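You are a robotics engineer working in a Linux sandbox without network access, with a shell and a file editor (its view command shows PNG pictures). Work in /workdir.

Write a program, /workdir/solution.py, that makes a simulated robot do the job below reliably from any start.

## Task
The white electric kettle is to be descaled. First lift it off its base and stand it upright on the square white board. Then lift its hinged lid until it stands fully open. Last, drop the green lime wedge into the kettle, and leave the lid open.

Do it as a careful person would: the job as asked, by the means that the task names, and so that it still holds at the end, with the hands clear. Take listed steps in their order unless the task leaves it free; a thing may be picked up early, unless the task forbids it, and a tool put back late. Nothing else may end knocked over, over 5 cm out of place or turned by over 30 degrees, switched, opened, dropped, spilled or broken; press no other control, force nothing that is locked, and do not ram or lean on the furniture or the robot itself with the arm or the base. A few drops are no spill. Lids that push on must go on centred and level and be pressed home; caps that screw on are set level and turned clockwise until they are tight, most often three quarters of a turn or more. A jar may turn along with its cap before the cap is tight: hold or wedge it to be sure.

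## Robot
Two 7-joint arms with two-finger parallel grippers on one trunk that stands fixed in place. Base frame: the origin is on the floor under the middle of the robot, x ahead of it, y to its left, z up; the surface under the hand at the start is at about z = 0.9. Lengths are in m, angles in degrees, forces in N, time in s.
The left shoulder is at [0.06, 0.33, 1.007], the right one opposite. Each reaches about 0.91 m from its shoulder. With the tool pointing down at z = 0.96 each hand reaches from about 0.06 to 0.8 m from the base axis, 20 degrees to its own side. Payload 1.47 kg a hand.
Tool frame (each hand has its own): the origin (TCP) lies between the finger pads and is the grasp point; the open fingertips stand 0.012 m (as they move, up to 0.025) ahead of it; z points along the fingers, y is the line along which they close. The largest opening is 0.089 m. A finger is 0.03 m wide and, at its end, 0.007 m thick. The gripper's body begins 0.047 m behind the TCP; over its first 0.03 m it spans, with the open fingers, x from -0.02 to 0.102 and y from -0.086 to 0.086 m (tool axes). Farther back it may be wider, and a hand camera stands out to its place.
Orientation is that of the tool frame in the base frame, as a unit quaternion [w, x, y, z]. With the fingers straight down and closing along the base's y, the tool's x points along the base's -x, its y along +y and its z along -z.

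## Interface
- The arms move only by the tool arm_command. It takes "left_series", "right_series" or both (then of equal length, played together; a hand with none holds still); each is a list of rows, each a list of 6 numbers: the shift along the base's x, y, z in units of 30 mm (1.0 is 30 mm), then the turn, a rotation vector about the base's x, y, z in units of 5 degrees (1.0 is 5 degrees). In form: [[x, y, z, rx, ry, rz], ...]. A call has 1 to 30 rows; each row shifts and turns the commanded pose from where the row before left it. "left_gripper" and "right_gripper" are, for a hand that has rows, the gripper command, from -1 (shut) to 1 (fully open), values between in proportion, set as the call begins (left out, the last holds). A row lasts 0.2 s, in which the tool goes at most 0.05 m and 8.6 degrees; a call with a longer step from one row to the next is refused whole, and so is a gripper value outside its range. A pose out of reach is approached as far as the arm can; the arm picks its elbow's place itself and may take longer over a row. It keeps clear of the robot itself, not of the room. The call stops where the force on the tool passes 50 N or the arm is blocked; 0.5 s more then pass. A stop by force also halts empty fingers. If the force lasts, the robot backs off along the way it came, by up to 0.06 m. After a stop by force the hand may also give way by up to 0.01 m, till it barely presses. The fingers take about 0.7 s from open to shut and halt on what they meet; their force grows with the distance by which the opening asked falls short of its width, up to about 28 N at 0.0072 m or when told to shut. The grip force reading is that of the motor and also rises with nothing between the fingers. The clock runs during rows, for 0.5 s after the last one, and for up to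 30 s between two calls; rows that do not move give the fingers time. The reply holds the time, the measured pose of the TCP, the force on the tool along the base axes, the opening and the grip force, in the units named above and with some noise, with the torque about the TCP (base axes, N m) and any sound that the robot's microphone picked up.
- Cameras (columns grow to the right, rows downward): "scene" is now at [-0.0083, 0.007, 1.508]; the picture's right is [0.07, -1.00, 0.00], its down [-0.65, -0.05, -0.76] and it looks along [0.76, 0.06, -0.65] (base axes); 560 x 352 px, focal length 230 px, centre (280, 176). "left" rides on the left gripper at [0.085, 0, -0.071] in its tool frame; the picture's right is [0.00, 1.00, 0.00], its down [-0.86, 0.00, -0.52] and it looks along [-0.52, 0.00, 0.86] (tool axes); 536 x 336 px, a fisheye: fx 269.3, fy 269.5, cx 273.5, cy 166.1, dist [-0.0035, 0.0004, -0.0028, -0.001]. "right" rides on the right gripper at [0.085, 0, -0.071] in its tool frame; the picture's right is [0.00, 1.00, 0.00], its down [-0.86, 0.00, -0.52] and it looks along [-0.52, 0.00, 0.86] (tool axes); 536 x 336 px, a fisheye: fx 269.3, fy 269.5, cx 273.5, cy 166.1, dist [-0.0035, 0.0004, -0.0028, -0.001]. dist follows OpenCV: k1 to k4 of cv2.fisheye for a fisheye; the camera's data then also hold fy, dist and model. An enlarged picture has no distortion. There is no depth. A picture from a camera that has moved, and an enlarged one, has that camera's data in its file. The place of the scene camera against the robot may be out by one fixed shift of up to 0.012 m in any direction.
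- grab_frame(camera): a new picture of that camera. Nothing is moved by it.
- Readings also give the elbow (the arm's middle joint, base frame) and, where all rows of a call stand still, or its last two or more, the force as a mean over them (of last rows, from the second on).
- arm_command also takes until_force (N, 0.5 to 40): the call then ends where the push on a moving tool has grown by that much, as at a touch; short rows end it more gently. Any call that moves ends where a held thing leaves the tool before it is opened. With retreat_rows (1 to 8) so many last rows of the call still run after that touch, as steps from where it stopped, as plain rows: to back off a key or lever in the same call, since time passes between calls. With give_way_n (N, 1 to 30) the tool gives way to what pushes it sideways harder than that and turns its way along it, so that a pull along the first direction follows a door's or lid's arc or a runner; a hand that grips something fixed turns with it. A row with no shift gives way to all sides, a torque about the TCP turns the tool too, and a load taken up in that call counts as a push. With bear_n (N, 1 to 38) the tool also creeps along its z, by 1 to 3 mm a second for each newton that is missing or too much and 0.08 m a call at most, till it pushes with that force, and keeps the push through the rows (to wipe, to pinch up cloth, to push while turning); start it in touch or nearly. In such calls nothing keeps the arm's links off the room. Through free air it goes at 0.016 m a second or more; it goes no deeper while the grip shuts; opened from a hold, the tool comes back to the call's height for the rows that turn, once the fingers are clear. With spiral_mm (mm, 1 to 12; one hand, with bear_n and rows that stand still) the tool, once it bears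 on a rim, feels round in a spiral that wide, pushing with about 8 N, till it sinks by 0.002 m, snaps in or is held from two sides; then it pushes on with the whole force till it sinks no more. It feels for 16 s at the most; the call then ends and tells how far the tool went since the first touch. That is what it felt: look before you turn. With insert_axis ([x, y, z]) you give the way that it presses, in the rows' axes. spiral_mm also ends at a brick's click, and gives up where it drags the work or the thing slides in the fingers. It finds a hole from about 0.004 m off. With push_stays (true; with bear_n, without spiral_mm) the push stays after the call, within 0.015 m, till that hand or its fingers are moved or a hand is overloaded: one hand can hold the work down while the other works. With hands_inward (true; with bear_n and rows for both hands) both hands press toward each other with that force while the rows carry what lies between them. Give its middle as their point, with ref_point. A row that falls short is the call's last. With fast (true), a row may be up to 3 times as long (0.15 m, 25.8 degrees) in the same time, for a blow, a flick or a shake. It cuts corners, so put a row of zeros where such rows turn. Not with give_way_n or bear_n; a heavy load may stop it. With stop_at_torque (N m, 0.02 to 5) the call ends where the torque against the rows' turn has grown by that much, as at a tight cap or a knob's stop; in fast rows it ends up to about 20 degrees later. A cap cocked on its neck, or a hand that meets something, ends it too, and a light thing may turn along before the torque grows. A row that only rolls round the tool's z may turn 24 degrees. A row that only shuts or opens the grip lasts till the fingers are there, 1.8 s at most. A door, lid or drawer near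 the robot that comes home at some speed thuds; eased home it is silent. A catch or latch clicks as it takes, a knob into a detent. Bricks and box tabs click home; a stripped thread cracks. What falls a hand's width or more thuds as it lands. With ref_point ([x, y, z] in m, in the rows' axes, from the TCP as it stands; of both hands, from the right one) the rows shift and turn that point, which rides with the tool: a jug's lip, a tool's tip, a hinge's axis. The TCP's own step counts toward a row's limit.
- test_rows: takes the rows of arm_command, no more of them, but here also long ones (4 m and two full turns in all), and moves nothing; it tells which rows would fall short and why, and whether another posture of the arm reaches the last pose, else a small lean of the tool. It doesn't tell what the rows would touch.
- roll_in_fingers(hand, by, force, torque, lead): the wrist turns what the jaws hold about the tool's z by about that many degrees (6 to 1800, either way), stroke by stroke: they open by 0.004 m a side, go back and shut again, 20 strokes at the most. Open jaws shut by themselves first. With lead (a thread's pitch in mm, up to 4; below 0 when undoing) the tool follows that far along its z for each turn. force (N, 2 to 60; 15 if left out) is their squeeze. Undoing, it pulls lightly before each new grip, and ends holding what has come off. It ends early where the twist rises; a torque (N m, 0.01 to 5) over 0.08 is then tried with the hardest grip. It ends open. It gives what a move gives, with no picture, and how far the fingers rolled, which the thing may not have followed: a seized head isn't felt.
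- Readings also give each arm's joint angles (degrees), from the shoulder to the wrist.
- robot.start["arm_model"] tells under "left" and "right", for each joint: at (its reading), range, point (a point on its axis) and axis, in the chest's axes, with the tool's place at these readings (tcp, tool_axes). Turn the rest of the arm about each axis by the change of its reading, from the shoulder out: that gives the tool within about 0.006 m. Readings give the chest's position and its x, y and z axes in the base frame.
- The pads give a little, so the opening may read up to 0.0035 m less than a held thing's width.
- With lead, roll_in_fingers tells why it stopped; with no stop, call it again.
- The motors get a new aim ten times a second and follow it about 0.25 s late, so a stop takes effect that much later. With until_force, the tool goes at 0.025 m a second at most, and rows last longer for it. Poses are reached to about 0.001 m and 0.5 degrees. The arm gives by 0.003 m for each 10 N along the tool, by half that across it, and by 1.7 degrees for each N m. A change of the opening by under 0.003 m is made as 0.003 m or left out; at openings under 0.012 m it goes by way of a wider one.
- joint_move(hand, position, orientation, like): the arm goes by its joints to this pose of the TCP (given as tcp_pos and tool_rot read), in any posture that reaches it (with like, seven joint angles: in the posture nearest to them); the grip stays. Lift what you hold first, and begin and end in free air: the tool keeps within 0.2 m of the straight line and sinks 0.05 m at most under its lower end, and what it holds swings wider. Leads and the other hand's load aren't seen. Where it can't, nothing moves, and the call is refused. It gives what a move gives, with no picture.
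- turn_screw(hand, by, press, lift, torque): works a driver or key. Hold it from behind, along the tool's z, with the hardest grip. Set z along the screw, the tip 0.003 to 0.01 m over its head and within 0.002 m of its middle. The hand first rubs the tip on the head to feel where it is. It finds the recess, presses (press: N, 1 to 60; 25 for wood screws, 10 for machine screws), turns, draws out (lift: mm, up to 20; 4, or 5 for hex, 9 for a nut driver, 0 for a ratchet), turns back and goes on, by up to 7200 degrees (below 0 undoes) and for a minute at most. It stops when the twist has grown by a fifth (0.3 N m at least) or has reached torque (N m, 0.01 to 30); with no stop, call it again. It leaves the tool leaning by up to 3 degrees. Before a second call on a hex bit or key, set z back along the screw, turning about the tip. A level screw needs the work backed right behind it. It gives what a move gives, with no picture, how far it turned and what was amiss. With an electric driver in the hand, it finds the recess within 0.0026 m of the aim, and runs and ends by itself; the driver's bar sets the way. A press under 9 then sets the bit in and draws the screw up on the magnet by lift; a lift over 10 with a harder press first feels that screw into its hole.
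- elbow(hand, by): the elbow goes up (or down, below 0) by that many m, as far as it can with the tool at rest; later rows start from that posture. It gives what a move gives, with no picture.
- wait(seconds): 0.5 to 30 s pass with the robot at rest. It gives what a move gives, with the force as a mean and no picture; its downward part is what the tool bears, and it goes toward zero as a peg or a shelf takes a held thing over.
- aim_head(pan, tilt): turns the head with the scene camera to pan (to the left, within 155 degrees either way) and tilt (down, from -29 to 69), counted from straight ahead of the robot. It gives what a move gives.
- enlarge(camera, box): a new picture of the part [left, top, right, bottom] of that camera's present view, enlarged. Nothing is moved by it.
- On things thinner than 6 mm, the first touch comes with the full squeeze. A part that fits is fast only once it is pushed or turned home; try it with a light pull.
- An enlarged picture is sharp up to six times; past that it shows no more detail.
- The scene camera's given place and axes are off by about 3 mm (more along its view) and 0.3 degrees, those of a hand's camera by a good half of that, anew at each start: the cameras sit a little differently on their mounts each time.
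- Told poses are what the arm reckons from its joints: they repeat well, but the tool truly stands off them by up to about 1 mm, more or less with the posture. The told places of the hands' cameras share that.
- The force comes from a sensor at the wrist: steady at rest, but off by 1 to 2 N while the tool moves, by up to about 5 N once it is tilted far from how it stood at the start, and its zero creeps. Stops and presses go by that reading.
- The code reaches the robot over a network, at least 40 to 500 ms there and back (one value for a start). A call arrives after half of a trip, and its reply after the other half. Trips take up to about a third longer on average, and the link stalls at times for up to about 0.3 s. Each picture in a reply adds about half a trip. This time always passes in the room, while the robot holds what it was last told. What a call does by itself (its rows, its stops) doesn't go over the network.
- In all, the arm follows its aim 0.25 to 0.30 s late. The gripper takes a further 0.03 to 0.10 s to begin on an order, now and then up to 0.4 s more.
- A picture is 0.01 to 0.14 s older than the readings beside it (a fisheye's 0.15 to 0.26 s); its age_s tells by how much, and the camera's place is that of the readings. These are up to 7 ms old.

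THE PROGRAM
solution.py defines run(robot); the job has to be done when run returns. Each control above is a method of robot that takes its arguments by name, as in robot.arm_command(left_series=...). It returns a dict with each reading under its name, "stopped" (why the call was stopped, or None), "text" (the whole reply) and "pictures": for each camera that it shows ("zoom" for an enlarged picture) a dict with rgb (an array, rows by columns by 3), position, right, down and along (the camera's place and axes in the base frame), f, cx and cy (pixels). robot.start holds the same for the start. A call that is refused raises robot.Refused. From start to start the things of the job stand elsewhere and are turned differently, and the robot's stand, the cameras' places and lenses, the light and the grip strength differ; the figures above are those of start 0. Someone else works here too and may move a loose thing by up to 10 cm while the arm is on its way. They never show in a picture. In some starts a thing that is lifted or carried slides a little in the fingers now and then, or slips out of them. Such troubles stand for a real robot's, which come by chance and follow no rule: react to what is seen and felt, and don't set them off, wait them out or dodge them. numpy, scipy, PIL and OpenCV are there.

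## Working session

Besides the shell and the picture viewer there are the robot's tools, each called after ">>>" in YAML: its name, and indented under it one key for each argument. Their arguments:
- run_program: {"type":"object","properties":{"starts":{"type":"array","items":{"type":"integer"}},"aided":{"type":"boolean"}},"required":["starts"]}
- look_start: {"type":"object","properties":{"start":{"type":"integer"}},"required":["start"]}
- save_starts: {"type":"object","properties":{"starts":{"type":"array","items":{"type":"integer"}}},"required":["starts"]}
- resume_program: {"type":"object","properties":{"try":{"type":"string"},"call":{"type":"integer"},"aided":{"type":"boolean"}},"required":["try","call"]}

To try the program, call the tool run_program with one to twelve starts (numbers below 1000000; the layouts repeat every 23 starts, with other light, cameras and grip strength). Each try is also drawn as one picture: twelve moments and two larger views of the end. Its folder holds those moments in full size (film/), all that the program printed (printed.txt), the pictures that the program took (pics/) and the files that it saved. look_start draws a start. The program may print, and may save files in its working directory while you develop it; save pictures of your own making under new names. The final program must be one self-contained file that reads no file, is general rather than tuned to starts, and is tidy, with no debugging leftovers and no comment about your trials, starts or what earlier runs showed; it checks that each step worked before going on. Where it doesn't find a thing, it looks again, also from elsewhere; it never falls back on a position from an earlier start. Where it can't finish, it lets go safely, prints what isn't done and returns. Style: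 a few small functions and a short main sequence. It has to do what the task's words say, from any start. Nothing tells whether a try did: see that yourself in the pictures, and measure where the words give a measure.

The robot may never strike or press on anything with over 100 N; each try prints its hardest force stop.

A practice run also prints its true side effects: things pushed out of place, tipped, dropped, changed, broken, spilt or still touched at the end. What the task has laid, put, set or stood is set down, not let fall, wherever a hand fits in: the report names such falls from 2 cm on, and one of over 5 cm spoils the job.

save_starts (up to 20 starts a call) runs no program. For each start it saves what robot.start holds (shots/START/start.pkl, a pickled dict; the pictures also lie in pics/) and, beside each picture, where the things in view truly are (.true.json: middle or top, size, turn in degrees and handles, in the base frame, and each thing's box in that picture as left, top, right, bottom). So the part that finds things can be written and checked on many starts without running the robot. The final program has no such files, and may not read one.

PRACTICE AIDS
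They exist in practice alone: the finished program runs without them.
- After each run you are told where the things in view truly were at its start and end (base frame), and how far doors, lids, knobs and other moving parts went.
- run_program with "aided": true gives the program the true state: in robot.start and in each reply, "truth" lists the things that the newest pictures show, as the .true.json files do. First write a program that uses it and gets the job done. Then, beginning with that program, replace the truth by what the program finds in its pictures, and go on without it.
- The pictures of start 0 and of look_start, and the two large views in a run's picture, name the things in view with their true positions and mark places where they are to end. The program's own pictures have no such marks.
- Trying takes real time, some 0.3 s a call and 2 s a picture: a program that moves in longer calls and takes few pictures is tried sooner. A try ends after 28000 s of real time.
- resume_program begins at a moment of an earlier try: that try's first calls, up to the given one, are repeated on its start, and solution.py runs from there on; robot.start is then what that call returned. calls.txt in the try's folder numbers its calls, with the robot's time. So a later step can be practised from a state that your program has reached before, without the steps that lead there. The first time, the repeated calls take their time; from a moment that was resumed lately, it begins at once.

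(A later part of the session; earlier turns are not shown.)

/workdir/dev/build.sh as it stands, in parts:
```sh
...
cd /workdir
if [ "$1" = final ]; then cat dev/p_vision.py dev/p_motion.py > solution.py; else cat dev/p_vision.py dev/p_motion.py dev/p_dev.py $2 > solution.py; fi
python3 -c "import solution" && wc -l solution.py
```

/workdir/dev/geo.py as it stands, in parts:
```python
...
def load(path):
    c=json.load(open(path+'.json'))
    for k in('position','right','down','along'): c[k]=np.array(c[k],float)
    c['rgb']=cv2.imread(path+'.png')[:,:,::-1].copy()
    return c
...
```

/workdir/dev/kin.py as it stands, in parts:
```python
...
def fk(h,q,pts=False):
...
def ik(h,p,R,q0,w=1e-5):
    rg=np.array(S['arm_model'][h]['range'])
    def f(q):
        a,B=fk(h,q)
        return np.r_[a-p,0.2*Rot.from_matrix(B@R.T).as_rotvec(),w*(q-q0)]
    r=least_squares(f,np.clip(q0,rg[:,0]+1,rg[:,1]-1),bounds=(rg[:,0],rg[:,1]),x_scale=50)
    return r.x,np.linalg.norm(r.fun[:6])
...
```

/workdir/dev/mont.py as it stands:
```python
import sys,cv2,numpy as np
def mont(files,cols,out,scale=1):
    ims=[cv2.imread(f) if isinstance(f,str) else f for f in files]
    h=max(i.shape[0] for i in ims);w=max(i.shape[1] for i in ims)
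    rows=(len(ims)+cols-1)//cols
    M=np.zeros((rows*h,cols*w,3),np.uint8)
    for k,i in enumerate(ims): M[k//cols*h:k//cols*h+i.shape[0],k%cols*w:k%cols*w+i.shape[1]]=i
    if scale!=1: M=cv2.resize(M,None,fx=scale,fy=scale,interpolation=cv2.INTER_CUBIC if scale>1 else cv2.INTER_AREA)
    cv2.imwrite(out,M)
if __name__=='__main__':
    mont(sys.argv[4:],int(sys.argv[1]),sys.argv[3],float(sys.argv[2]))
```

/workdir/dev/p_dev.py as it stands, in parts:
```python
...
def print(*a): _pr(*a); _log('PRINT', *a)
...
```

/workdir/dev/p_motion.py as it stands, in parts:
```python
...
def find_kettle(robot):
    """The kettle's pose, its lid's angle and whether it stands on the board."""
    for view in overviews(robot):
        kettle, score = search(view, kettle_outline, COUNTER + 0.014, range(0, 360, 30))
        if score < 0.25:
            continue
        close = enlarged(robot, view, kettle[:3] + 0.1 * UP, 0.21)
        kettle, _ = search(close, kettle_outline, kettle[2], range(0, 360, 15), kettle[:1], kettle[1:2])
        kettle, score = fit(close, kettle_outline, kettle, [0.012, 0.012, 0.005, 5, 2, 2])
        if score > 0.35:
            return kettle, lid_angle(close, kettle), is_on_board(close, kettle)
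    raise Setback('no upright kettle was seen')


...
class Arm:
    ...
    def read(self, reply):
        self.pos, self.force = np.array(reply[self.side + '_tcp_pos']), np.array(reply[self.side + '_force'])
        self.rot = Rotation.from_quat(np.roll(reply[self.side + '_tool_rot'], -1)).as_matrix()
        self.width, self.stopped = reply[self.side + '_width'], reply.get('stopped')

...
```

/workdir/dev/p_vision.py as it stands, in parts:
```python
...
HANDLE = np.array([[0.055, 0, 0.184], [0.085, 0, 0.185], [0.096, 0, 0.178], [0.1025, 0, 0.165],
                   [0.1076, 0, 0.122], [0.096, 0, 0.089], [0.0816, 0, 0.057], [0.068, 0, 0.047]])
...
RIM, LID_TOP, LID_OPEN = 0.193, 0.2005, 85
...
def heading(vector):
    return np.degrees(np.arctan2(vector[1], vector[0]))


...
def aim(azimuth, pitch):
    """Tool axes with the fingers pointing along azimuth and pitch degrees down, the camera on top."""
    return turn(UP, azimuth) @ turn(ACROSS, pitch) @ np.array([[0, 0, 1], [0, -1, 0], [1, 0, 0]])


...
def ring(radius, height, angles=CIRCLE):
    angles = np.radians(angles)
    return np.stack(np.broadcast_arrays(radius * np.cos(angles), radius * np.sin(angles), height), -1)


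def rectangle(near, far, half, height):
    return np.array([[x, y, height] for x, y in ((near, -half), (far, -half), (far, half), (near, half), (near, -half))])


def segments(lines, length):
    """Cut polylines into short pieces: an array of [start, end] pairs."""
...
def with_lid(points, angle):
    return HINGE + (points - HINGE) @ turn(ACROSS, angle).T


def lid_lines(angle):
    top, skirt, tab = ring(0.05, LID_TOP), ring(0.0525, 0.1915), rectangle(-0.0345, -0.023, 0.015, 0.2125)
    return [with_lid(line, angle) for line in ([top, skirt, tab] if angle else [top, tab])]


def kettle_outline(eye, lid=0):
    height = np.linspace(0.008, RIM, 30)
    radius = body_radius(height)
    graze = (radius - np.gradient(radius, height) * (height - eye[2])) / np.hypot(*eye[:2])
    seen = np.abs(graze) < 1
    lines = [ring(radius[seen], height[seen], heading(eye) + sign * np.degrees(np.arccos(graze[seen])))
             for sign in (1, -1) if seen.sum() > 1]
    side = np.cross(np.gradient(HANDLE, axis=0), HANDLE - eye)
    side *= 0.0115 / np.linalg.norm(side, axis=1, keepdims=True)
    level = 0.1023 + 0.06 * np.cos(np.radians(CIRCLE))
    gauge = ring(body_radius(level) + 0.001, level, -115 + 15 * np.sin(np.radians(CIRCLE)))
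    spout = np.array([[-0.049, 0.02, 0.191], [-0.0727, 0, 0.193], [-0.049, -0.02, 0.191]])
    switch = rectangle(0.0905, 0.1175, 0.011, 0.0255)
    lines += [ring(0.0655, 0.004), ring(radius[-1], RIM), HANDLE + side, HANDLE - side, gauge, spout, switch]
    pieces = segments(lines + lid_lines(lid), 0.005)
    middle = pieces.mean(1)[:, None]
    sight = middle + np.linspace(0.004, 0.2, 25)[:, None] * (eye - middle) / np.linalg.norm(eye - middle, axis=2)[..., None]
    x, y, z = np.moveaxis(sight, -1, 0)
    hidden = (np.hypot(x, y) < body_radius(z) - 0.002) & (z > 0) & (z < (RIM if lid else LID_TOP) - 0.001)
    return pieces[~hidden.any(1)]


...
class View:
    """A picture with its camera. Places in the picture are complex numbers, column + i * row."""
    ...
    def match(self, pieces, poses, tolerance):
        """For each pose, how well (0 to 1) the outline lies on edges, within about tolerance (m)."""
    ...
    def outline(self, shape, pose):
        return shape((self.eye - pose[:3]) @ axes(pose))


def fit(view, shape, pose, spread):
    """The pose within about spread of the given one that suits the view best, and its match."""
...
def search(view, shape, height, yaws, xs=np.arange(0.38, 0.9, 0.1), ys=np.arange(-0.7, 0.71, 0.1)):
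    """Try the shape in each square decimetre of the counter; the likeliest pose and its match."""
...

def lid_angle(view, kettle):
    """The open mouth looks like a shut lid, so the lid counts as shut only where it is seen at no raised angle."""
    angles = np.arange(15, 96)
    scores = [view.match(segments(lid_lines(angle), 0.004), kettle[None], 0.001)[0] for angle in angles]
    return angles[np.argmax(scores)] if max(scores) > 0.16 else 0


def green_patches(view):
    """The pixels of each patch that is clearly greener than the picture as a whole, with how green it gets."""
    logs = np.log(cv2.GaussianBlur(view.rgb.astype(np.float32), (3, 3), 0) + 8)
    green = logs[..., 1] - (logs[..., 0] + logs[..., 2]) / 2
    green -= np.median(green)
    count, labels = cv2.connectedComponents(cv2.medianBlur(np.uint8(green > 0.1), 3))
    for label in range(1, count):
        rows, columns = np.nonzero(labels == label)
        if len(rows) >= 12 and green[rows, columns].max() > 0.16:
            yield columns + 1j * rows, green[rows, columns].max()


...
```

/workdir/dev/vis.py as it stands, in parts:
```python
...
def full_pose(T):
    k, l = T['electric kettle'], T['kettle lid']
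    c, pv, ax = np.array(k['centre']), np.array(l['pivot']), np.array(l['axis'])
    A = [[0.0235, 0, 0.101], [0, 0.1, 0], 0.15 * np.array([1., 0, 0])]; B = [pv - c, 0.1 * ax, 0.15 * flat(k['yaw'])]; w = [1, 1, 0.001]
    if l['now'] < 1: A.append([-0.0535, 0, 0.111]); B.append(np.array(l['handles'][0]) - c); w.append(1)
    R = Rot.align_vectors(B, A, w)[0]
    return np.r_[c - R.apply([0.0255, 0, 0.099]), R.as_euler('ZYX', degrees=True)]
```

```bash
cd /workdir; cut -c1-210 runs/009_start7/log.txt | head -135
```

```text
l 0.0 __init__<<module><_run_code [0.3166 0.0494 1.3094] F [0. 0. 0.] w 0.0888 0.0 q [  33    3   16   52   -1  125 -132]  
r 0.0 __init__<<module><_run_code [ 0.2154 -0.5792  1.3095] F [0. 0. 0.] w 0.0888 0.0 q [-52 -15  -4  72  -1 123 123]  
l 0.9 move<park [0.3165 0.0495 1.3094] F [ 0.   0.  -0.1] w 0.0888 0.1 q [  33    3   16   52   -1  125 -132]  
l 2.9 move<park [0.2994 0.3204 1.2799] F [-0.2  0.8 -0.3] w 0.0888 0.2 q [  25  -30  -11   89   -6  120 -168]  
l 5.3 park<<module><_run_code [0.2997 0.3198 1.2802] F [ 0.2  0.1 -0.2] w 0.0888 0.1 q [-34 -44 -16 128  62 112 -92]  
l 7.0 grip<park [0.2997 0.3198 1.2802] F [ 0.   0.6 -0.2] w 0.0888 0.1 q [-34 -44 -16 128  62 112 -92]  
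r 7.9 move<park [ 0.2154 -0.5792  1.3095] F [0.4 0.  0. ] w 0.0888 0.0 q [-52 -15  -4  72  -1 123 123]  
r 9.7 move<park [ 0.3508 -0.4795  1.2397] F [-0.5  0.2  0.2] w 0.0888 0.1 q [-46 -20  13  90   5 109 148]  
r 13.8 park<<module><_run_code [ 0.3499 -0.4798  1.2408] F [0.4 0.5 0. ] w 0.0888 0.1 q [-17 -57 -10 133   3  60 -17]  
r 15.5 grip<park [ 0.3499 -0.4802  1.2403] F [0.3 0.2 0.2] w 0.0888 0.0 q [-17 -57 -10 133   3  60 -17]  
  pic 0 scene find_kettle
  pic 1 zoom find_kettle
   zoomfit [  0.8214  -0.3018   0.9163 242.7412   1.4478  -0.1973] 0.51
   board_near (array([ 0.8551, -0.3385,  0.912 , 70.8582,  0.    ,  0.    ]), np.float64(0.2358989086950513)) 
   find_kettle (array([  0.8214,  -0.3018,   0.9163, 242.7412,   1.4478,  -0.1973]), 0, np.False_) [ 5.9 -9.5 -2.4  0.2 -0.1  0.8]
  pic 2 scene find_board
   find_board [ 0.4332 -0.0363  0.912   0.1033  0.      0.    ] 
r 29.1 move<lift_kettle<move_kettle [ 0.611  -0.3597  1.1827] F [0.4 0.4 0. ] w 0.0888 0.0 q [-20 -19  16 127  -2  17   6]  
  pic 3 right lift_kettle
   fit [  0.815   -0.294    0.9158 242.8742   1.7143  -0.6803] 0.48 step [-6.3  7.8 -0.5  0.1  0.3 -0.5] err [-0.5 -1.7 -2.9  0.3  0.2  0.3]
r 32.1 move<lift_kettle<move_kettle [ 0.6787 -0.3507  1.1264] F [0.2 0.6 0.1] w 0.0477 0.0 q [-50  -2  50 114 -50  26  62]  
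  pic 4 right lift_kettle
   fit [  0.8164  -0.2948   0.9152 242.1384   1.5844  -0.2483] 0.49 step [ 1.3 -0.8 -0.7 -0.7 -0.1  0.4] err [ 0.9 -2.5 -3.6 -0.4  0.   0.7]
r 34.8 move<lift_kettle<move_kettle [ 0.7223 -0.3694  1.0904] F [-0.2  0.6  0.5] w 0.0477 0.0 q [-45  13  49 105 -70  32  74]  
  pic 5 right lift_kettle
   fit [  0.8144  -0.2937   0.9152 242.8379   1.815   -0.7527] 0.4 step [-2.   1.1  0.   0.7  0.2 -0.5] err [-1.1 -1.5 -3.5  0.3  0.3  0.2]
r 39.3 move<lift_kettle<move_kettle [ 0.7651 -0.3919  1.0553] F [-1.3  0.   0.1] w 0.0477 0.0 q [-41  25  47  97 -81  34  77]  
r 41.4 grip<lift_kettle<move_kettle [ 0.7647 -0.3914  1.0555] F [0.4 2.9 0.5] w 0.0229 20.9 q [-41  25  47  97 -81  34  77]  
r 43.5 move<lift_kettle<move_kettle [ 0.765  -0.3928  1.0936] F [  0.2   0.5 -11.3] w 0.0278 21.1 q [-41  23  48  94 -75  38  70]  
r 45.8 move<lift_kettle<move_kettle [ 0.7654 -0.3922  1.0955] F [  0.4   0.1 -11.1] w 0.0296 20.6 q [-44  22  48  96 -73  32  74]  
r 51.1 move<carry<move_kettle [ 0.4235 -0.3766  1.096 ] F [  0.4   0.5 -11. ] w 0.0303 20.6 q [-14 -60  10 165 -17  23  36]  
   TRUE electric kettle [0.804, -0.318, 1.017] -> [0.458, -0.306, 1.047] -116.0 5
  pic 6 left move_kettle
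   fit [  0.4592  -0.2813   0.9471 243.8497  -3.5665  -3.5338] 0.5 step [-13.9  -1.5  -8.1   1.7  -3.6  -3.5] err [-1.7  3.7  0.1 -0.4 -0.5  0.2]
   board_near (array([ 0.429 , -0.0271,  0.912 , -0.0753,  0.    ,  0.    ]), np.float64(0.8037146426485591)) 
r 54.1 move<carry<move_kettle [ 0.4113 -0.3809  1.0762] F [  0.5   0.4 -11.1] w 0.0311 21.2 q [-14 -65   9 172 -17  16  37]  
r 58.2 move<carry<move_kettle [ 0.4409 -0.1385  1.073 ] F [  0.6  -0.2 -11.6] w 0.0311 21.1 q [  3 -45  25 162 -13   3  42]  
   TRUE electric kettle [0.458, -0.306, 1.047] -> [0.43, -0.059, 1.028] -82.0 3
  pic 7 left move_kettle
   fit [  0.4252  -0.037    0.9266 -81.4163  -1.2214  -1.9858] 0.45 step [ -3.8 -10.   -3.4   3.6  -1.2  -2. ] err [ 3.2 -1.6 -2.2  0.  -0.7  0.6]
   board_near (array([ 0.4292, -0.0269,  0.912 ,  0.0185,  0.    ,  0.    ]), np.float64(0.5797414855667917)) 
r 62.5 move<move_kettle [ 0.44   -0.1377  1.0556] F [ 0.1  0.2 -7.8] w 0.0303 21.0 q [  1 -44  28 165 -13  -2  43] stopped in row 10 (right hand): the force on the tool changed by as much as was asked; the comm
r 63.6 settle<move_kettle<<module> [ 0.441  -0.1382  1.0563] F [ 0.1 -0.2 -8.4] w 0.03 21.1 q [  1 -44  28 164 -13  -1  43]  
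r 64.5 move<move_kettle [ 0.4405 -0.1382  1.0558] F [-0.2 -1.  -5.1] w 0.03 20.9 q [  1 -44  28 164 -13  -1  43]  
r 65.6 settle<move_kettle<<module> [ 0.4401 -0.1381  1.0553] F [-0.8 -1.1 -3.2] w 0.03 20.9 q [  1 -44  28 165 -13  -1  43]  
r 66.5 move<move_kettle [ 0.4399 -0.1377  1.0552] F [-0.6 -2.  -0.5] w 0.03 21.1 q [  1 -44  28 165 -13  -2  43]  
r 67.6 settle<move_kettle<<module> [ 0.4397 -0.1378  1.055 ] F [-0.7 -2.3  1.4] w 0.03 20.5 q [  1 -44  28 165 -13  -2  43]  
r 71.8 grip<back_off<move_kettle [ 0.4372 -0.1392  1.0527] F [0.4 0.6 0.2] w 0.0525 0.1 q [  1 -45  28 165 -13  -1  43]  
r 73.9 move<back_off<move_kettle [ 0.3558 -0.1535  1.102 ] F [ 0.4  0.4 -0.2] w 0.0525 0.1 q [ 20 -70  20 168  -9  25  40]  
r 74.8 move<park [ 0.3561 -0.1535  1.1018] F [ 0.2  0.5 -0.1] w 0.0525 0.0 q [ 20 -69  20 168  -9  25  40]  
r 77.4 move<park [ 0.3497 -0.4799  1.2405] F [0.4 0.6 0.3] w 0.0525 0.0 q [ 20 -77 -32 138 -22  55  -6]  
r 79.0 park<<module><_run_code [ 0.3498 -0.48    1.24  ] F [ 0.8  0.5 -0.2] w 0.0525 0.0 q [-17 -57 -10 133   3  60 -17]  
r 81.1 grip<park [ 0.3497 -0.4801  1.2401] F [ 0.5  0.3 -0.1] w 0.0888 0.1 q [-17 -57 -10 133   3  60 -17]  
   TRUE electric kettle [0.43, -0.059, 1.028] -> [0.434, -0.058, 1.011] -84.0 0
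  pic 8 scene find_kettle
  pic 9 zoom find_kettle
   zoomfit [  0.4314  -0.041    0.9125 276.4067  -0.1617   0.094 ] 0.61
   board_near (array([ 0.4287, -0.0378,  0.912 ,  0.0677,  0.    ,  0.    ]), np.float64(0.5064055159709059)) 
   find_kettle (array([  0.4314,  -0.041 ,   0.9125, 276.4067,  -0.1617,   0.094 ]), 0, np.True_) [-0.1 -8.3  0.6  0.8 -0.1  0.1]
r 90.6 move<open_lid [ 0.3497 -0.4801  1.2401] F [0.3 0.1 0. ] w 0.0888 0.2 q [-17 -57 -10 133   3  60 -17]  
r 94.7 move<open_lid [ 0.4284 -0.0109  1.2004] F [-0.1  0.  -0.1] w 0.0326 0.1 q [ -1  13  54  67 -12 105  42]  
  pic 10 right open_lid
   fit [  0.4318  -0.033    0.9102 275.5922   0.3362   0.5066] 0.49 step [ 0.4  7.9 -2.3 -0.8  0.5  0.4] err [ 0.3 -0.4 -1.8 -0.   0.4  0.5]
r 97.3 move<open_lid [ 0.4272 -0.0067  1.1565] F [ 0.4 -0.4 -0.3] w 0.0326 0.1 q [-6  8 53 80 -6 95 40]  
r 99.4 move<open_lid [ 0.4265 -0.0055  1.1429] F [ 0.2 -0.5  0.1] w 0.0326 0.2 q [-7  6 52 83 -5 92 39] stopped in row 7 (right hand): the force on the tool changed by as much as was asked; the commanded pose n
r 100.3 move<open_lid [ 0.4266 -0.0055  1.1439] F [ 0.  -0.5 -0.3] w 0.0326 0.1 q [-7  6 52 83 -5 93 39]  
r 102.4 grip<open_lid [ 0.4266 -0.0052  1.1439] F [ 0.5  1.6 -0.1] w 0.0118 20.2 q [-7  6 52 83 -5 92 39]  
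r 103.5 settle<open_lid<<module> [ 0.4266 -0.0052  1.1439] F [-0.3  1.3 -0.2] w 0.0118 20.5 q [-7  6 52 83 -5 92 39]  
r 105.2 open_lid<<module> [ 0.4278 -0.0163  1.1628] F [ 0.2  1.7 -1. ] w 0.0118 20.6 q [-15  -6  45  92  18  85  24]  
r 106.9 open_lid<<module> [ 0.4288 -0.0317  1.1781] F [ 1.4  1.6 -0.6] w 0.0118 20.9 q [-16 -13  35 100  37  84  11]  
r 108.6 open_lid<<module> [ 0.4311 -0.0502  1.1892] F [ 1.7  0.4 -1.6] w 0.0118 20.9 q [-16 -16  26 107  53  85   0]  
r 110.3 open_lid<<module> [ 0.4336 -0.0718  1.1948] F [ 0.3  0.4 -2.8] w 0.0118 20.8 q [-16 -17  19 115  66  89 -10]  
r 112.0 open_lid<<module> [ 0.4346 -0.0928  1.1946] F [ 1.5  1.4 -0.3] w 0.0118 20.6 q [-16 -16  13 122  77  95 -19]  
r 113.7 open_lid<<module> [ 0.4368 -0.104   1.1919] F [1.7 0.9 0.7] w 0.0118 20.3 q [-16 -13  11 124  82  99 -24]  
r 115.3 open_lid<<module> [ 0.4372 -0.1097  1.1906] F [-0.8  1.2  2.6] w 0.0126 20.8 q [-16 -12  10 126  84 101 -26]  
r 117.2 grip<back_off<open_lid [ 0.437  -0.1108  1.1897] F [ 0.5 -0.1 -0.1] w 0.0348 0.1 q [-16 -12   9 126  84 101 -27]  
r 119.3 move<back_off<open_lid [ 0.4477 -0.2107  1.1944] F [0.5 0.  0.2] w 0.0348 0.1 q [-22  -5   1 119  76 114 -28]  
r 120.2 move<park [ 0.4478 -0.2103  1.1942] F [ 0.4  0.  -0.2] w 0.0348 0.1 q [-22  -5   1 119  76 114 -28]  
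r 122.5 move<park [ 0.3492 -0.4802  1.24  ] F [ 0.5 -0.2  0.1] w 0.0348 0.1 q [-42  15 -19  87  65 154 -33]  
r 125.3 park<<module><_run_code [ 0.3496 -0.4799  1.24  ] F [ 0.3  0.5 -0.1] w 0.0348 0.0 q [-17 -57 -10 133   3  60 -17]  
r 127.4 grip<park [ 0.3496 -0.4799  1.2399] F [0.3 0.3 0. ] w 0.0884 0.0 q [-17 -57 -10 133   3  60 -17]  
   TRUE lid 83.9
  pic 11 scene find_kettle
  pic 12 zoom find_kettle
   zoomfit [  0.4308  -0.0403   0.911  277.875   -0.0142  -0.306 ] 0.52
   board_near (array([ 0.4286, -0.0378,  0.912 ,  0.0675,  0.    ,  0.    ]), np.float64(0.5069724111430762)) 
   find_kettle (array([  0.4308,  -0.0403,   0.911 , 277.875 ,  -0.0142,  -0.306 ]), np.int64(82), np.True_) [ 1.1 -9.2 -1.2  0.4 -0.4 -0.3]
  pic 13 scene find_lime
   find_lime [0.6873 0.1488 0.9   ] 
l 140.9 move<pick_lime<drop_lime [0.6105 0.1718 1.0599] F [ 0.   0.2 -0.2] w 0.0888 0.1 q [-78 -35  79 113  52  52 -34]  
  pic 14 left pick_lime
   wedge_near (array([0.6853, 0.1578, 0.9   ]), np.float64(-155.05360633347402)) 
l 143.1 move<pick_lime<drop_lime [0.6085 0.1789 1.0605] F [0.3 0.3 0.1] w 0.0888 0.1 q [-78 -35  78 113  51  52 -34]  
l 145.4 move<pick_lime<drop_lime [0.6862 0.1582 0.9657] F [-0.1  0.   0.1] w 0.0459 0.0 q [-132  -56  110   60   51   92   19]  
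  pic 15 left pick_lime
   wedge_near (array([0.6855, 0.1562, 0.9   ]), np.float64(-155.79005163523857)) 
l 147.7 move<pick_lime<drop_lime [0.6859 0.1562 0.9511] F [-0.1  0.3  0.1] w 0.0459 0.1 q [-130  -57  110   62   52   90   18]  
l 150.6 move<pick_lime<drop_lime [0.6856 0.1567 0.9236] F [-0.5  0.7  0.9] w 0.0459 0.1 q [-129  -58  111   66   53   86   17] stopped in row 12 (left hand): the force on the tool changed by as much as was aske
l 151.5 move<pick_lime<drop_lime [0.6852 0.1565 0.9256] F [-0.3  0.6  0. ] w 0.0459 0.1 q [-129  -58  110   66   53   87   17]  
l 153.6 grip<pick_lime<drop_lime [0.6852 0.156  0.9265] F [-0.1  0.2  2.4] w 0.0211 20.9 q [-129  -58  110   66   53   87   17]  
l 154.9 move<pick_lime<drop_lime [0.6847 0.1559 0.9651] F [-0.1  0.4 -0.4] w 0.0211 20.6 q [-131  -56  110   61   52   92   19]  
l 157.2 move<pick_lime<drop_lime [0.6089 0.1772 1.0603] F [-0.1  0.4 -0.5] w 0.0211 21.4 q [-76 -33  78 114  50  50 -32]  
l 160.0 move<drop_lime [0.4083 0.1347 1.1866] F [0.1 0.4 0. ] w 0.0211 20.4 q [-32 -33  24 121  60  93 -93]  
l 161.7 move<drop_lime [0.4221 0.0344 1.1866] F [0.4 1.  0. ] w 0.0211 21.0 q [-32 -31  38 117  66  83 -85]  
   TRUE lime wedge [0.688, 0.155, 0.911] -> [0.423, 0.021, 1.179] -83.0 48
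  pic 16 left drop_lime
   fit [  0.4298  -0.0315   0.9065 276.9939  -0.4612  -0.3362] 0.21 step [-1.   8.8 -4.4 -0.9 -0.4 -0. ] err [ 0.1 -0.4 -5.6 -0.5 -0.8 -0.4]
PRINT Setback: the kettle is not where it was seen
l 164.4 settle<let_go<<module> [0.4218 0.0345 1.1866] F [ 0.2  0.5 -0.3] w 0.0211 20.7 q [-32 -31  38 117  66  83 -85]  
l 167.6 move<let_go [0.4217 0.0343 1.1363] F [0.2 0.4 0.9] w 0.0207 21.1 q [-30 -32  39 124  68  78 -90] stopped in row 13 (left hand): the force on the tool changed by as much as was asked; the commanded pose 
l 169.5 grip<back_off<let_go [0.4217 0.0343 1.1363] F [-0.4  0.5  0.1] w 0.0429 0.1 q [-30 -32  39 124  68  78 -90]  ['heard: thud']
l 171.6 move<back_off<let_go [0.411  0.1074 1.203 ] F [0.2 0.3 0.2] w 0.0429 0.1 q [-32 -33  27 118  62  92 -89]  
l 172.4 move<park [0.4109 0.1082 1.2032] F [0.4 0.5 0.1] w 0.0429 0.1 q [-32 -33  26 118  62  92 -89]  
l 174.5 move<park [0.2998 0.3201 1.2801] F [-0.1  0.5  0. ] w 0.0429 0.0 q [ -35  -30   -6  104   46  125 -100]  
l 175.9 park<<module><_run_code [0.3    0.3202 1.2798] F [ 0.3  0.6 -0.1] w 0.0429 0.0 q [-34 -44 -16 128  62 112 -92]  
l 178.0 grip<park [0.3001 0.3201 1.2798] F [ 0.1  0.2 -0.4] w 0.0888 0.0 q [-35 -44 -16 128  62 112 -92]  
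   TRUE lime wedge [0.423, 0.021, 1.179] -> [0.439, -0.035, 0.927] -66.0 0
  pic 17 scene find_kettle
  pic 18 zoom find_kettle
   zoomfit [ 0.4238 -0.04    0.9097 15.8927  0.1916  0.1805] 0.4
   board_near (array([ 0.4286, -0.0378,  0.912 ,  0.0686,  0.    ,  0.    ]), np.float64(0.5062508014933116)) 
   find_kettle (array([ 0.4238, -0.04  ,  0.9097, 15.8927,  0.1916,  0.1805]), np.int64(15), np.True_) [-5.9 -8.9 -2.5 98.4 -0.2  0.1]
r 186.2 move<open_lid [ 0.3497 -0.4798  1.2399] F [0.  0.6 0.6] w 0.0884 0.0 q [-17 -57 -10 133   3  60 -17]  
r 190.7 move<open_lid [ 0.4223 -0.041   1.2139] F [-0.6 -0.1  0. ] w 0.0326 0.2 q [ 30  27  11  36   2 131 -64]  
   TRUE lid 48.5
  pic 19 right open_lid
   fit [ 0.43   -0.033   0.9053 19.344   0.0811  1.0461] 0.31 step [ 6.2  7.  -4.4  3.5 -0.1  0.9] err [  0.3  -1.9  -6.9 101.9  -0.3   1. ]
r 193.4 move<open_lid [ 0.418  -0.0417  1.1706] F [ 0.1  0.1 -0.1] w 0.0326 0.1 q [ 27  16  12  61   3 118 -70]  
r 195.1 move<open_lid [ 0.4157 -0.044   1.1564] F [ 0.3 -0.1 -0.4] w 0.0326 0.1 q [ 26  13  12  68   4 113 -70]  
r 195.9 move<open_lid [ 0.4162 -0.0436  1.1577] F [ 0.  -0.2 -0.1] w 0.0326 0.0 q [ 26  13  12  68   4 113 -70]  
r 197.8 grip<open_lid [ 0.4161 -0.0436  1.1577] F [ 0.  -0.3 -0.3] w 0.0 15.0 q [ 26  13  12  68   4 113 -70]  
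PRINT Setback: the tab was missed
r 199.0 settle<let_go<<module> [ 0.4161 -0.0436  1.1577] F [0.2 0.  0. ] w 0.0 15.1 q [ 26  13  12  68   4 113 -70]  
r 200.8 grip<back_off<let_go [ 0.4161 -0.0436  1.1577] F [-0.1 -0.2 -0.3] w 0.034 0.1 q [ 26  13  12  68   4 113 -70]  
r 202.6 move<back_off<let_go [ 0.4304 -0.0397  1.2128] F [ 0.  -0.4  0.5] w 0.034 0.2 q [ 31  34  12  25   0 135 -67]  ['right hand out of reach, approached as far as the arm can: row 5 (row 5: the arm is stret
```

View /workdir/runs/009_start7/film.png

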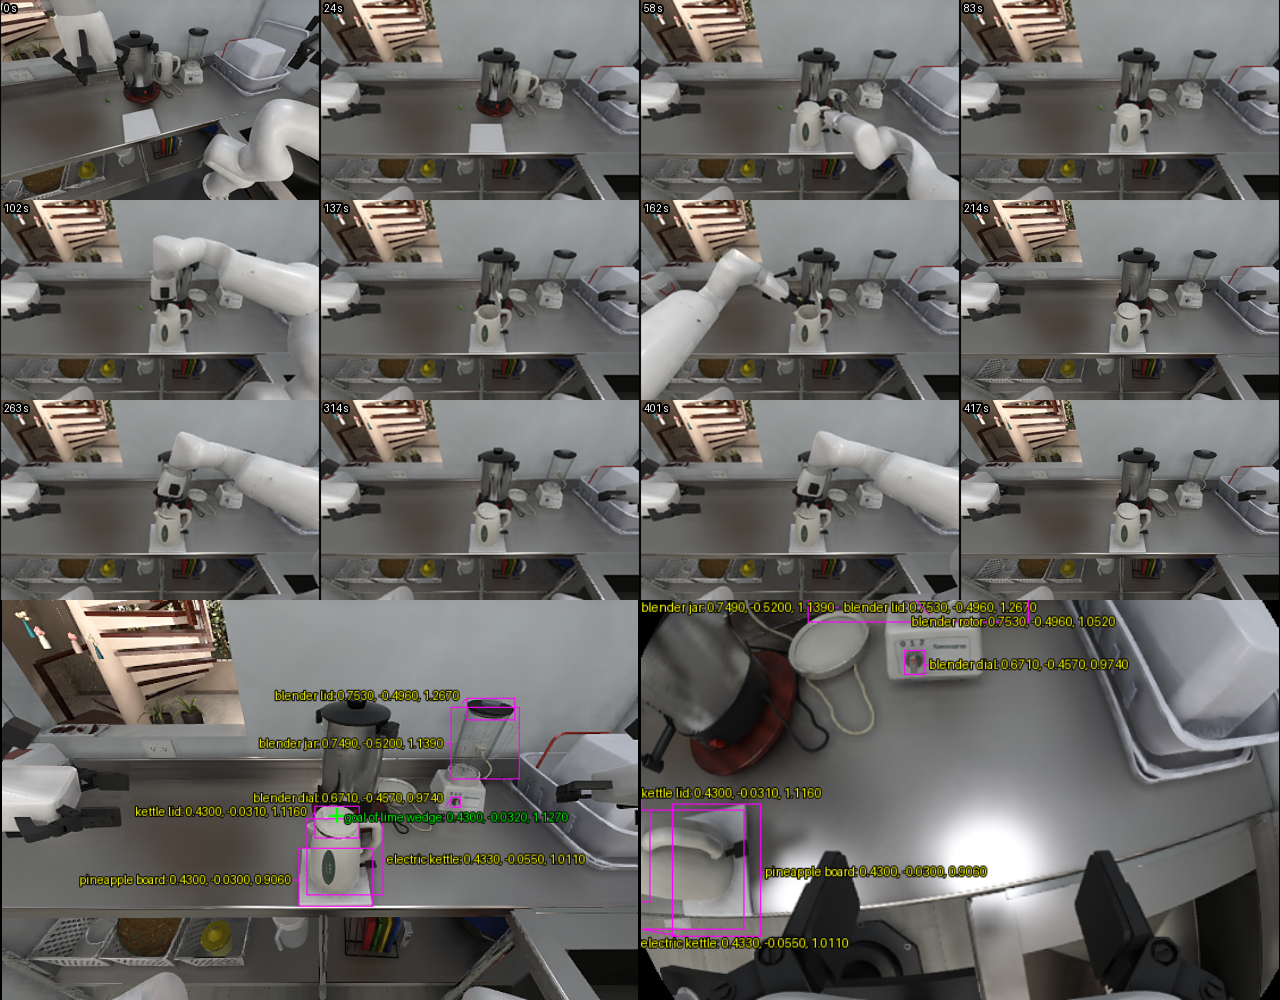

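```bash
cd /workdir; cat > dev/show.py <<'E'
import pickle,sys,cv2; sys.path.insert(0,'dev')
from mont import mont
ims=[]
for a in sys.argv[3:]:
    run,idx=a.split(':'); D=pickle.load(open(f'runs/{run}/data.pkl','rb'))
    for i in idx.split(','):
        t,cam,c,T=D[int(i)]; im=c['rgb'][:,:,::-1].copy(); cv2.putText(im,f'{run} {i} {t}',(4,14),0,0.5,(0,0,255),1); ims.append(im)
mont(ims,int(sys.argv[1]),'dev/m1.png',float(sys.argv[2]))
E
python3 dev/show.py 3 1 009_start7:6,14,15,16,18,19
```

```text
(no output)
```

View /workdir/dev/m1.png

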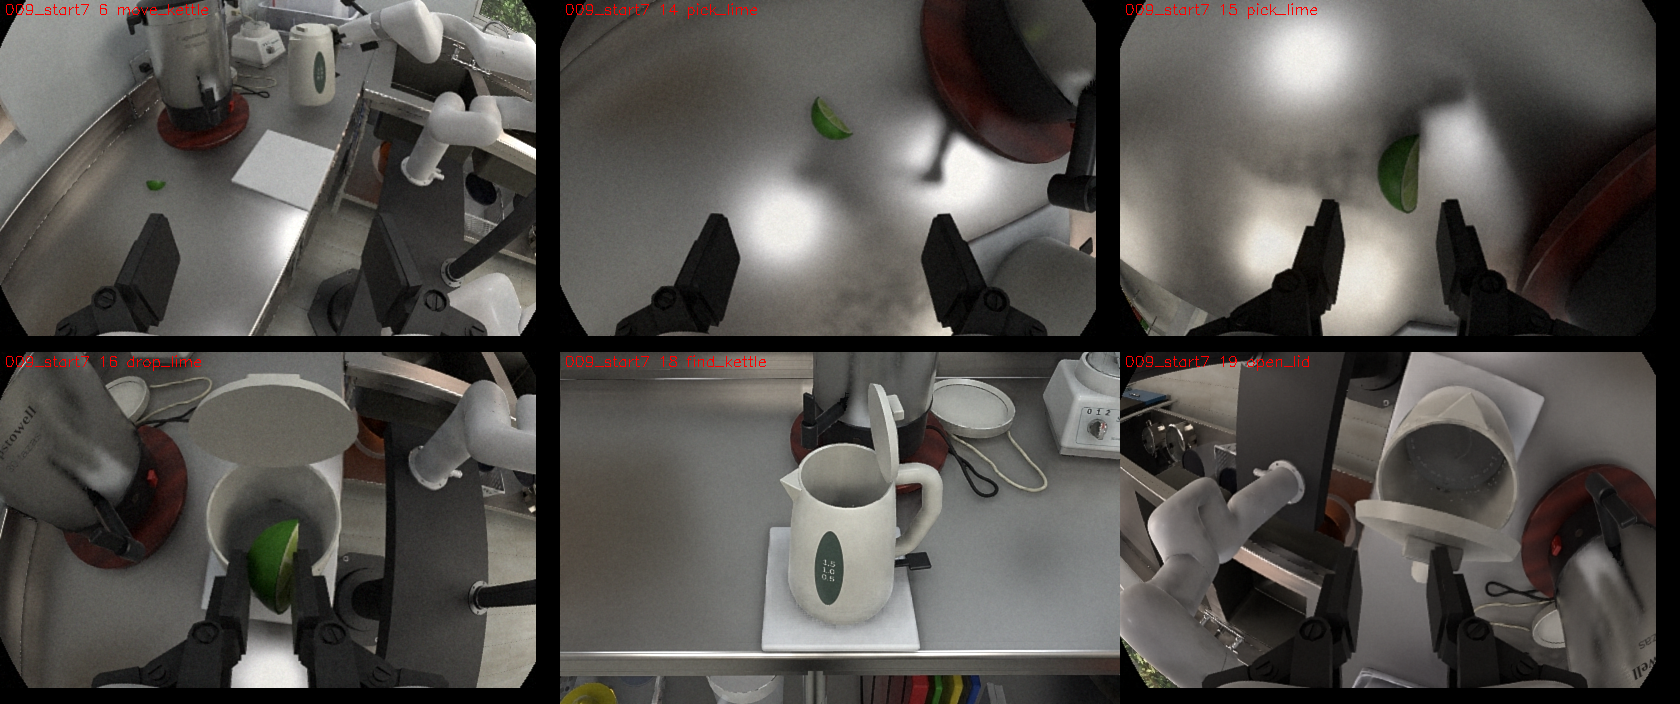

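```bash
cd /workdir; python3 - <<'E'
s=open('dev/p_vision.py').read()
i=s.index("def lid_lines"); j=s.index("def kettle_outline")
s=s[:i]+'''def lid_outline(eye, angle):
    eye = with_lid(eye, -angle)
    near = heading(eye) + np.linspace(-90, 90, 31)
    if eye[2] > LID_TOP:
        lines = [ring(0.05, LID_TOP), ring(0.0525, 0.192, near), rectangle(-0.0345, -0.023, 0.015, 0.2125)]
    else:
        lines = [ring(0.05, LID_TOP - 0.002, near), ring(0.0525, 0.191)]
    return with_lid(segments(lines, 0.004), angle)


def mouth_outline(eye):
    return np.concatenate([segments([ring(0.052, RIM), ring(0.0495, RIM)], 0.004), lid_outline(eye, LID_OPEN)])


'''+s[j:]
s=s.replace('''    lines += [ring(0.0655, 0.004), ring(radius[-1], RIM), HANDLE + side, HANDLE - side, gauge, spout, switch]
    pieces = segments(lines + lid_lines(lid), 0.005)
''','''    lines += [ring(0.0655, 0.004), HANDLE + side, HANDLE - side, gauge, spout, switch]
    lines += [ring(radius[-1], RIM)] if lid else []
    pieces = np.concatenate([segments(lines, 0.005), lid_outline(eye, lid)])
''')
i=s.index("def lid_angle"); j=s.index("def green_patches")
s=s[:i]+'''def lid_angle(view, kettle):
    """The open mouth looks somewhat like a shut lid, so a match counts for more the higher the angle."""
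    def score(angle):
        pieces = view.outline(lambda eye: lid_outline(eye, angle), kettle)
        return view.match(pieces, kettle[None], 0.001)[0] * (60 + angle)
    return max(range(LID_OPEN + 8), key=score)


'''+s[j:]
open('dev/p_vision.py','w').write(s)
s=open('dev/p_motion.py').read()
s=s.replace('''        kettle, _ = search(close, kettle_outline, kettle[2], range(0, 360, 15), kettle[:1], kettle[1:2])
        kettle, score = fit(close, kettle_outline, kettle, [0.012, 0.012, 0.005, 5, 2, 2])
''','''        fits = [fit(close, kettle_outline, np.r_[kettle[:3], yaw, 0, 0], [0.012, 0.012, 0.005, 12, 2, 2])
                for yaw in range(0, 360, 24)]
        kettle, score = max(fits, key=lambda item: item[1])
''')
open('dev/p_motion.py','w').write(s)
E
cat > dev/t11.py <<'E'
import pickle,sys,glob,time; sys.path.insert(0,'.')
exec(open('dev/p_vision.py').read()+open('dev/p_motion.py').read())
sys.path.insert(0,'dev')
from vis import full_pose
np.set_printoptions(precision=1,suppress=True,linewidth=200)
M=np.array([1e3,1e3,1e3,1,1,1])
A=np.array([0,4,8,15,20,30,40,50,60,66,72,76,79,82,84,86,88,91]); print(A)
I=[(c,T) for f in sorted(glob.glob('runs/00[78]*/data.pkl'))[:4] for t,c,T in pickle.load(open(f,'rb')) if t in('lidzoom','kzoom')]
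D=pickle.load(open('runs/009_start7/data.pkl','rb'))
I+=[(c,T) for t,cam,c,T in D if cam=='zoom'][:7]
for c,T in I:
    tp=full_pose(T); v=View({'pictures':{'z':c}},'z'); t0=time.time()
    fits=[fit(v,kettle_outline,np.r_[tp[:3]+[0.01,-0.01,0],yaw,0,0],[0.012,0.012,0.005,12,2,2]) for yaw in range(0,360,24)]
    p,s=max(fits,key=lambda i:i[1]); w=max(s for q,s in fits if abs((q[3]-tp[3]+180)%360-180)>20)
    print(round(s,2),round(w,2),round((p[3]-tp[3]+180)%360-180),'lid',lid_angle(v,p),T['kettle lid']['now'],np.array([100*v.match(v.outline(lambda e:lid_outline(e,a),p),p[None],0.001)[0] for a in A]).astype(int),round(time.time()-t0,1))
t,cam,c,T=D[16]; v=View({'pictures':{'z':c}},'z'); tp=full_pose(T); rng=np.random.default_rng(0); sp=np.array([0.01, 0.01, 0.004, 4, 0.5, 0.5])
for k in range(5):
    p,s=fit(v,mouth_outline,tp+rng.standard_normal(6)*sp*.8,sp); print((p-tp)*M,round(s,2))
for d in ([.04,0],[0,.04],[0,-.04],[-.08,0],[0,.08]):
    p,s=fit(v,mouth_outline,tp+[*d,0,0,0,0],sp); print(d,(p-tp)*M,round(s,2))
E
python3 dev/t11.py
cat > dev/r2.py <<'E'
import sys; sys.path.insert(0,'dev')
from kin import *
q0=np.array([-34,-44,-16,128,62,112,-92.])
q1,e=ik('left',np.array([0.46,0.33,1.12]),aim(0,60),np.array([0,-15,0,120,0,50,0.])); print(q1,e)
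for f in np.linspace(0,1,6): print(fk('left',q0+(q1-q0)*f)[0])
E
python3 dev/r2.py
```

```text
[ 0  4  8 15 20 30 40 50 60 66 72 76 79 82 84 86 88 91]
0.53 0.42 -1 lid 0 -0.0 [45 17 17  3  2  5  3  3  3  3  2  2  1  1  1  1  1  1] 2.3
0.48 0.45 0 lid 85 85.0 [17 19  7  0 -1 -2 -6 -3  4  8 19 22 19 16 33 33 11  6] 2.4
0.51 0.41 0 lid 0 -0.0 [44 16 15  3  3  5  3  4  3  2  2  1  1  1  1  0  1  2] 2.3
0.49 0.43 0 lid 84 85.0 [20 10  4  0  0  0 -1 -3  2  4 13 12 15 17 43 12  6  8] 2.3
0.51 0.38 0 lid 0 -0.0 [40 14 13  6  5  4  3  3  2  2  1  2  1  1  1  0  1  1] 2.2
0.47 0.42 0 lid 83 85.0 [20  8  5  6  2 -5  0  0  4 10 12  8 17 22 45  4  6  1] 2.1
0.56 0.46 0 lid 0 -0.0 [54 20 20  5  7  8  5  5  4  4  3  3  2  2  2  1  2  2] 2.1
0.53 0.48 0 lid 84 85.0 [22 12  6  1  0 -6 -7 -3  5  8 12 16 19 20 46 11  5  8] 2.0
0.51 0.39 0 lid 0 -0.0 [43 21 15  3  3  6  4  5  5  3  2  2  1  1  1  0  1  2] 2.1
0.61 0.46 1 lid 0 -0.0 [58 23 21 11 10  9  9  4  3  7  5  4  0  2  1 -1 -2 -2] 2.1
0.49 0.42 0 lid 83 83.9 [24 14  5  1  0  3  2  2  6 10 15 12 20 39 21  5  5  0] 2.2
0.48 0.41 0 lid 83 83.9 [24 13  4  1  0  4  0  1  5 10 14 14 21 37 24  6  5  2] 2.3
0.55 0.44 0 lid 7 8.7 [41 37 66 22 12  9  7  2  3  5  5  2  2  0 -2 -3 -3 -2] 2.3
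0.54 0.44 0 lid 7 8.0 [40 42 60 21 12 10  7  2  4  7  7  0  2  0 -2 -3 -4 -4] 2.3
0.55 0.45 0 lid 7 7.8 [42 44 58 21 12  9  9  3  6  6  8  2  2  3  0 -1 -2 -1] 2.2
[ 3.2  0.2 -5.7 -0.5 -0.6  0.3] 0.35
[ 3.   0.6 -5.9 -0.6 -0.4  0.3] 0.34
[ 1.1 -0.  -5.5 -0.6 -0.6 -0.2] 0.35
[ 3.4  0.1 -5.7 -0.4 -0.6  0.4] 0.35
[ 3.4  0.5 -5.8 -0.6 -0.5  0.4] 0.34
[0.04, 0] [32.1 10.9 -1.3 -0.1  0.  -0.2] 0.07
[0, 0.04] [-1.6 33.2 -2.9 -3.9  0.3  0.1] 0.09
[0, -0.04] [ 2.2 -1.4 -5.2 -0.6 -1.   0. ] 0.37
[-0.08, 0] [-96.6   2.9   0.7   4.3   0.4   0.1] 0.07
[0, 0.08] [-4.6 88.1  1.9  2.5 -0.1  0. ] 0.03
[  0.003 -38.103   0.007 136.644   0.001  51.463   0.002] 1.155774026463138e-06
[0.301 0.322 1.281]
[0.336 0.329 1.214]
[0.364 0.341 1.159]
[0.391 0.352 1.124]
[0.424 0.352 1.112]
[0.46 0.33 1.12]
```

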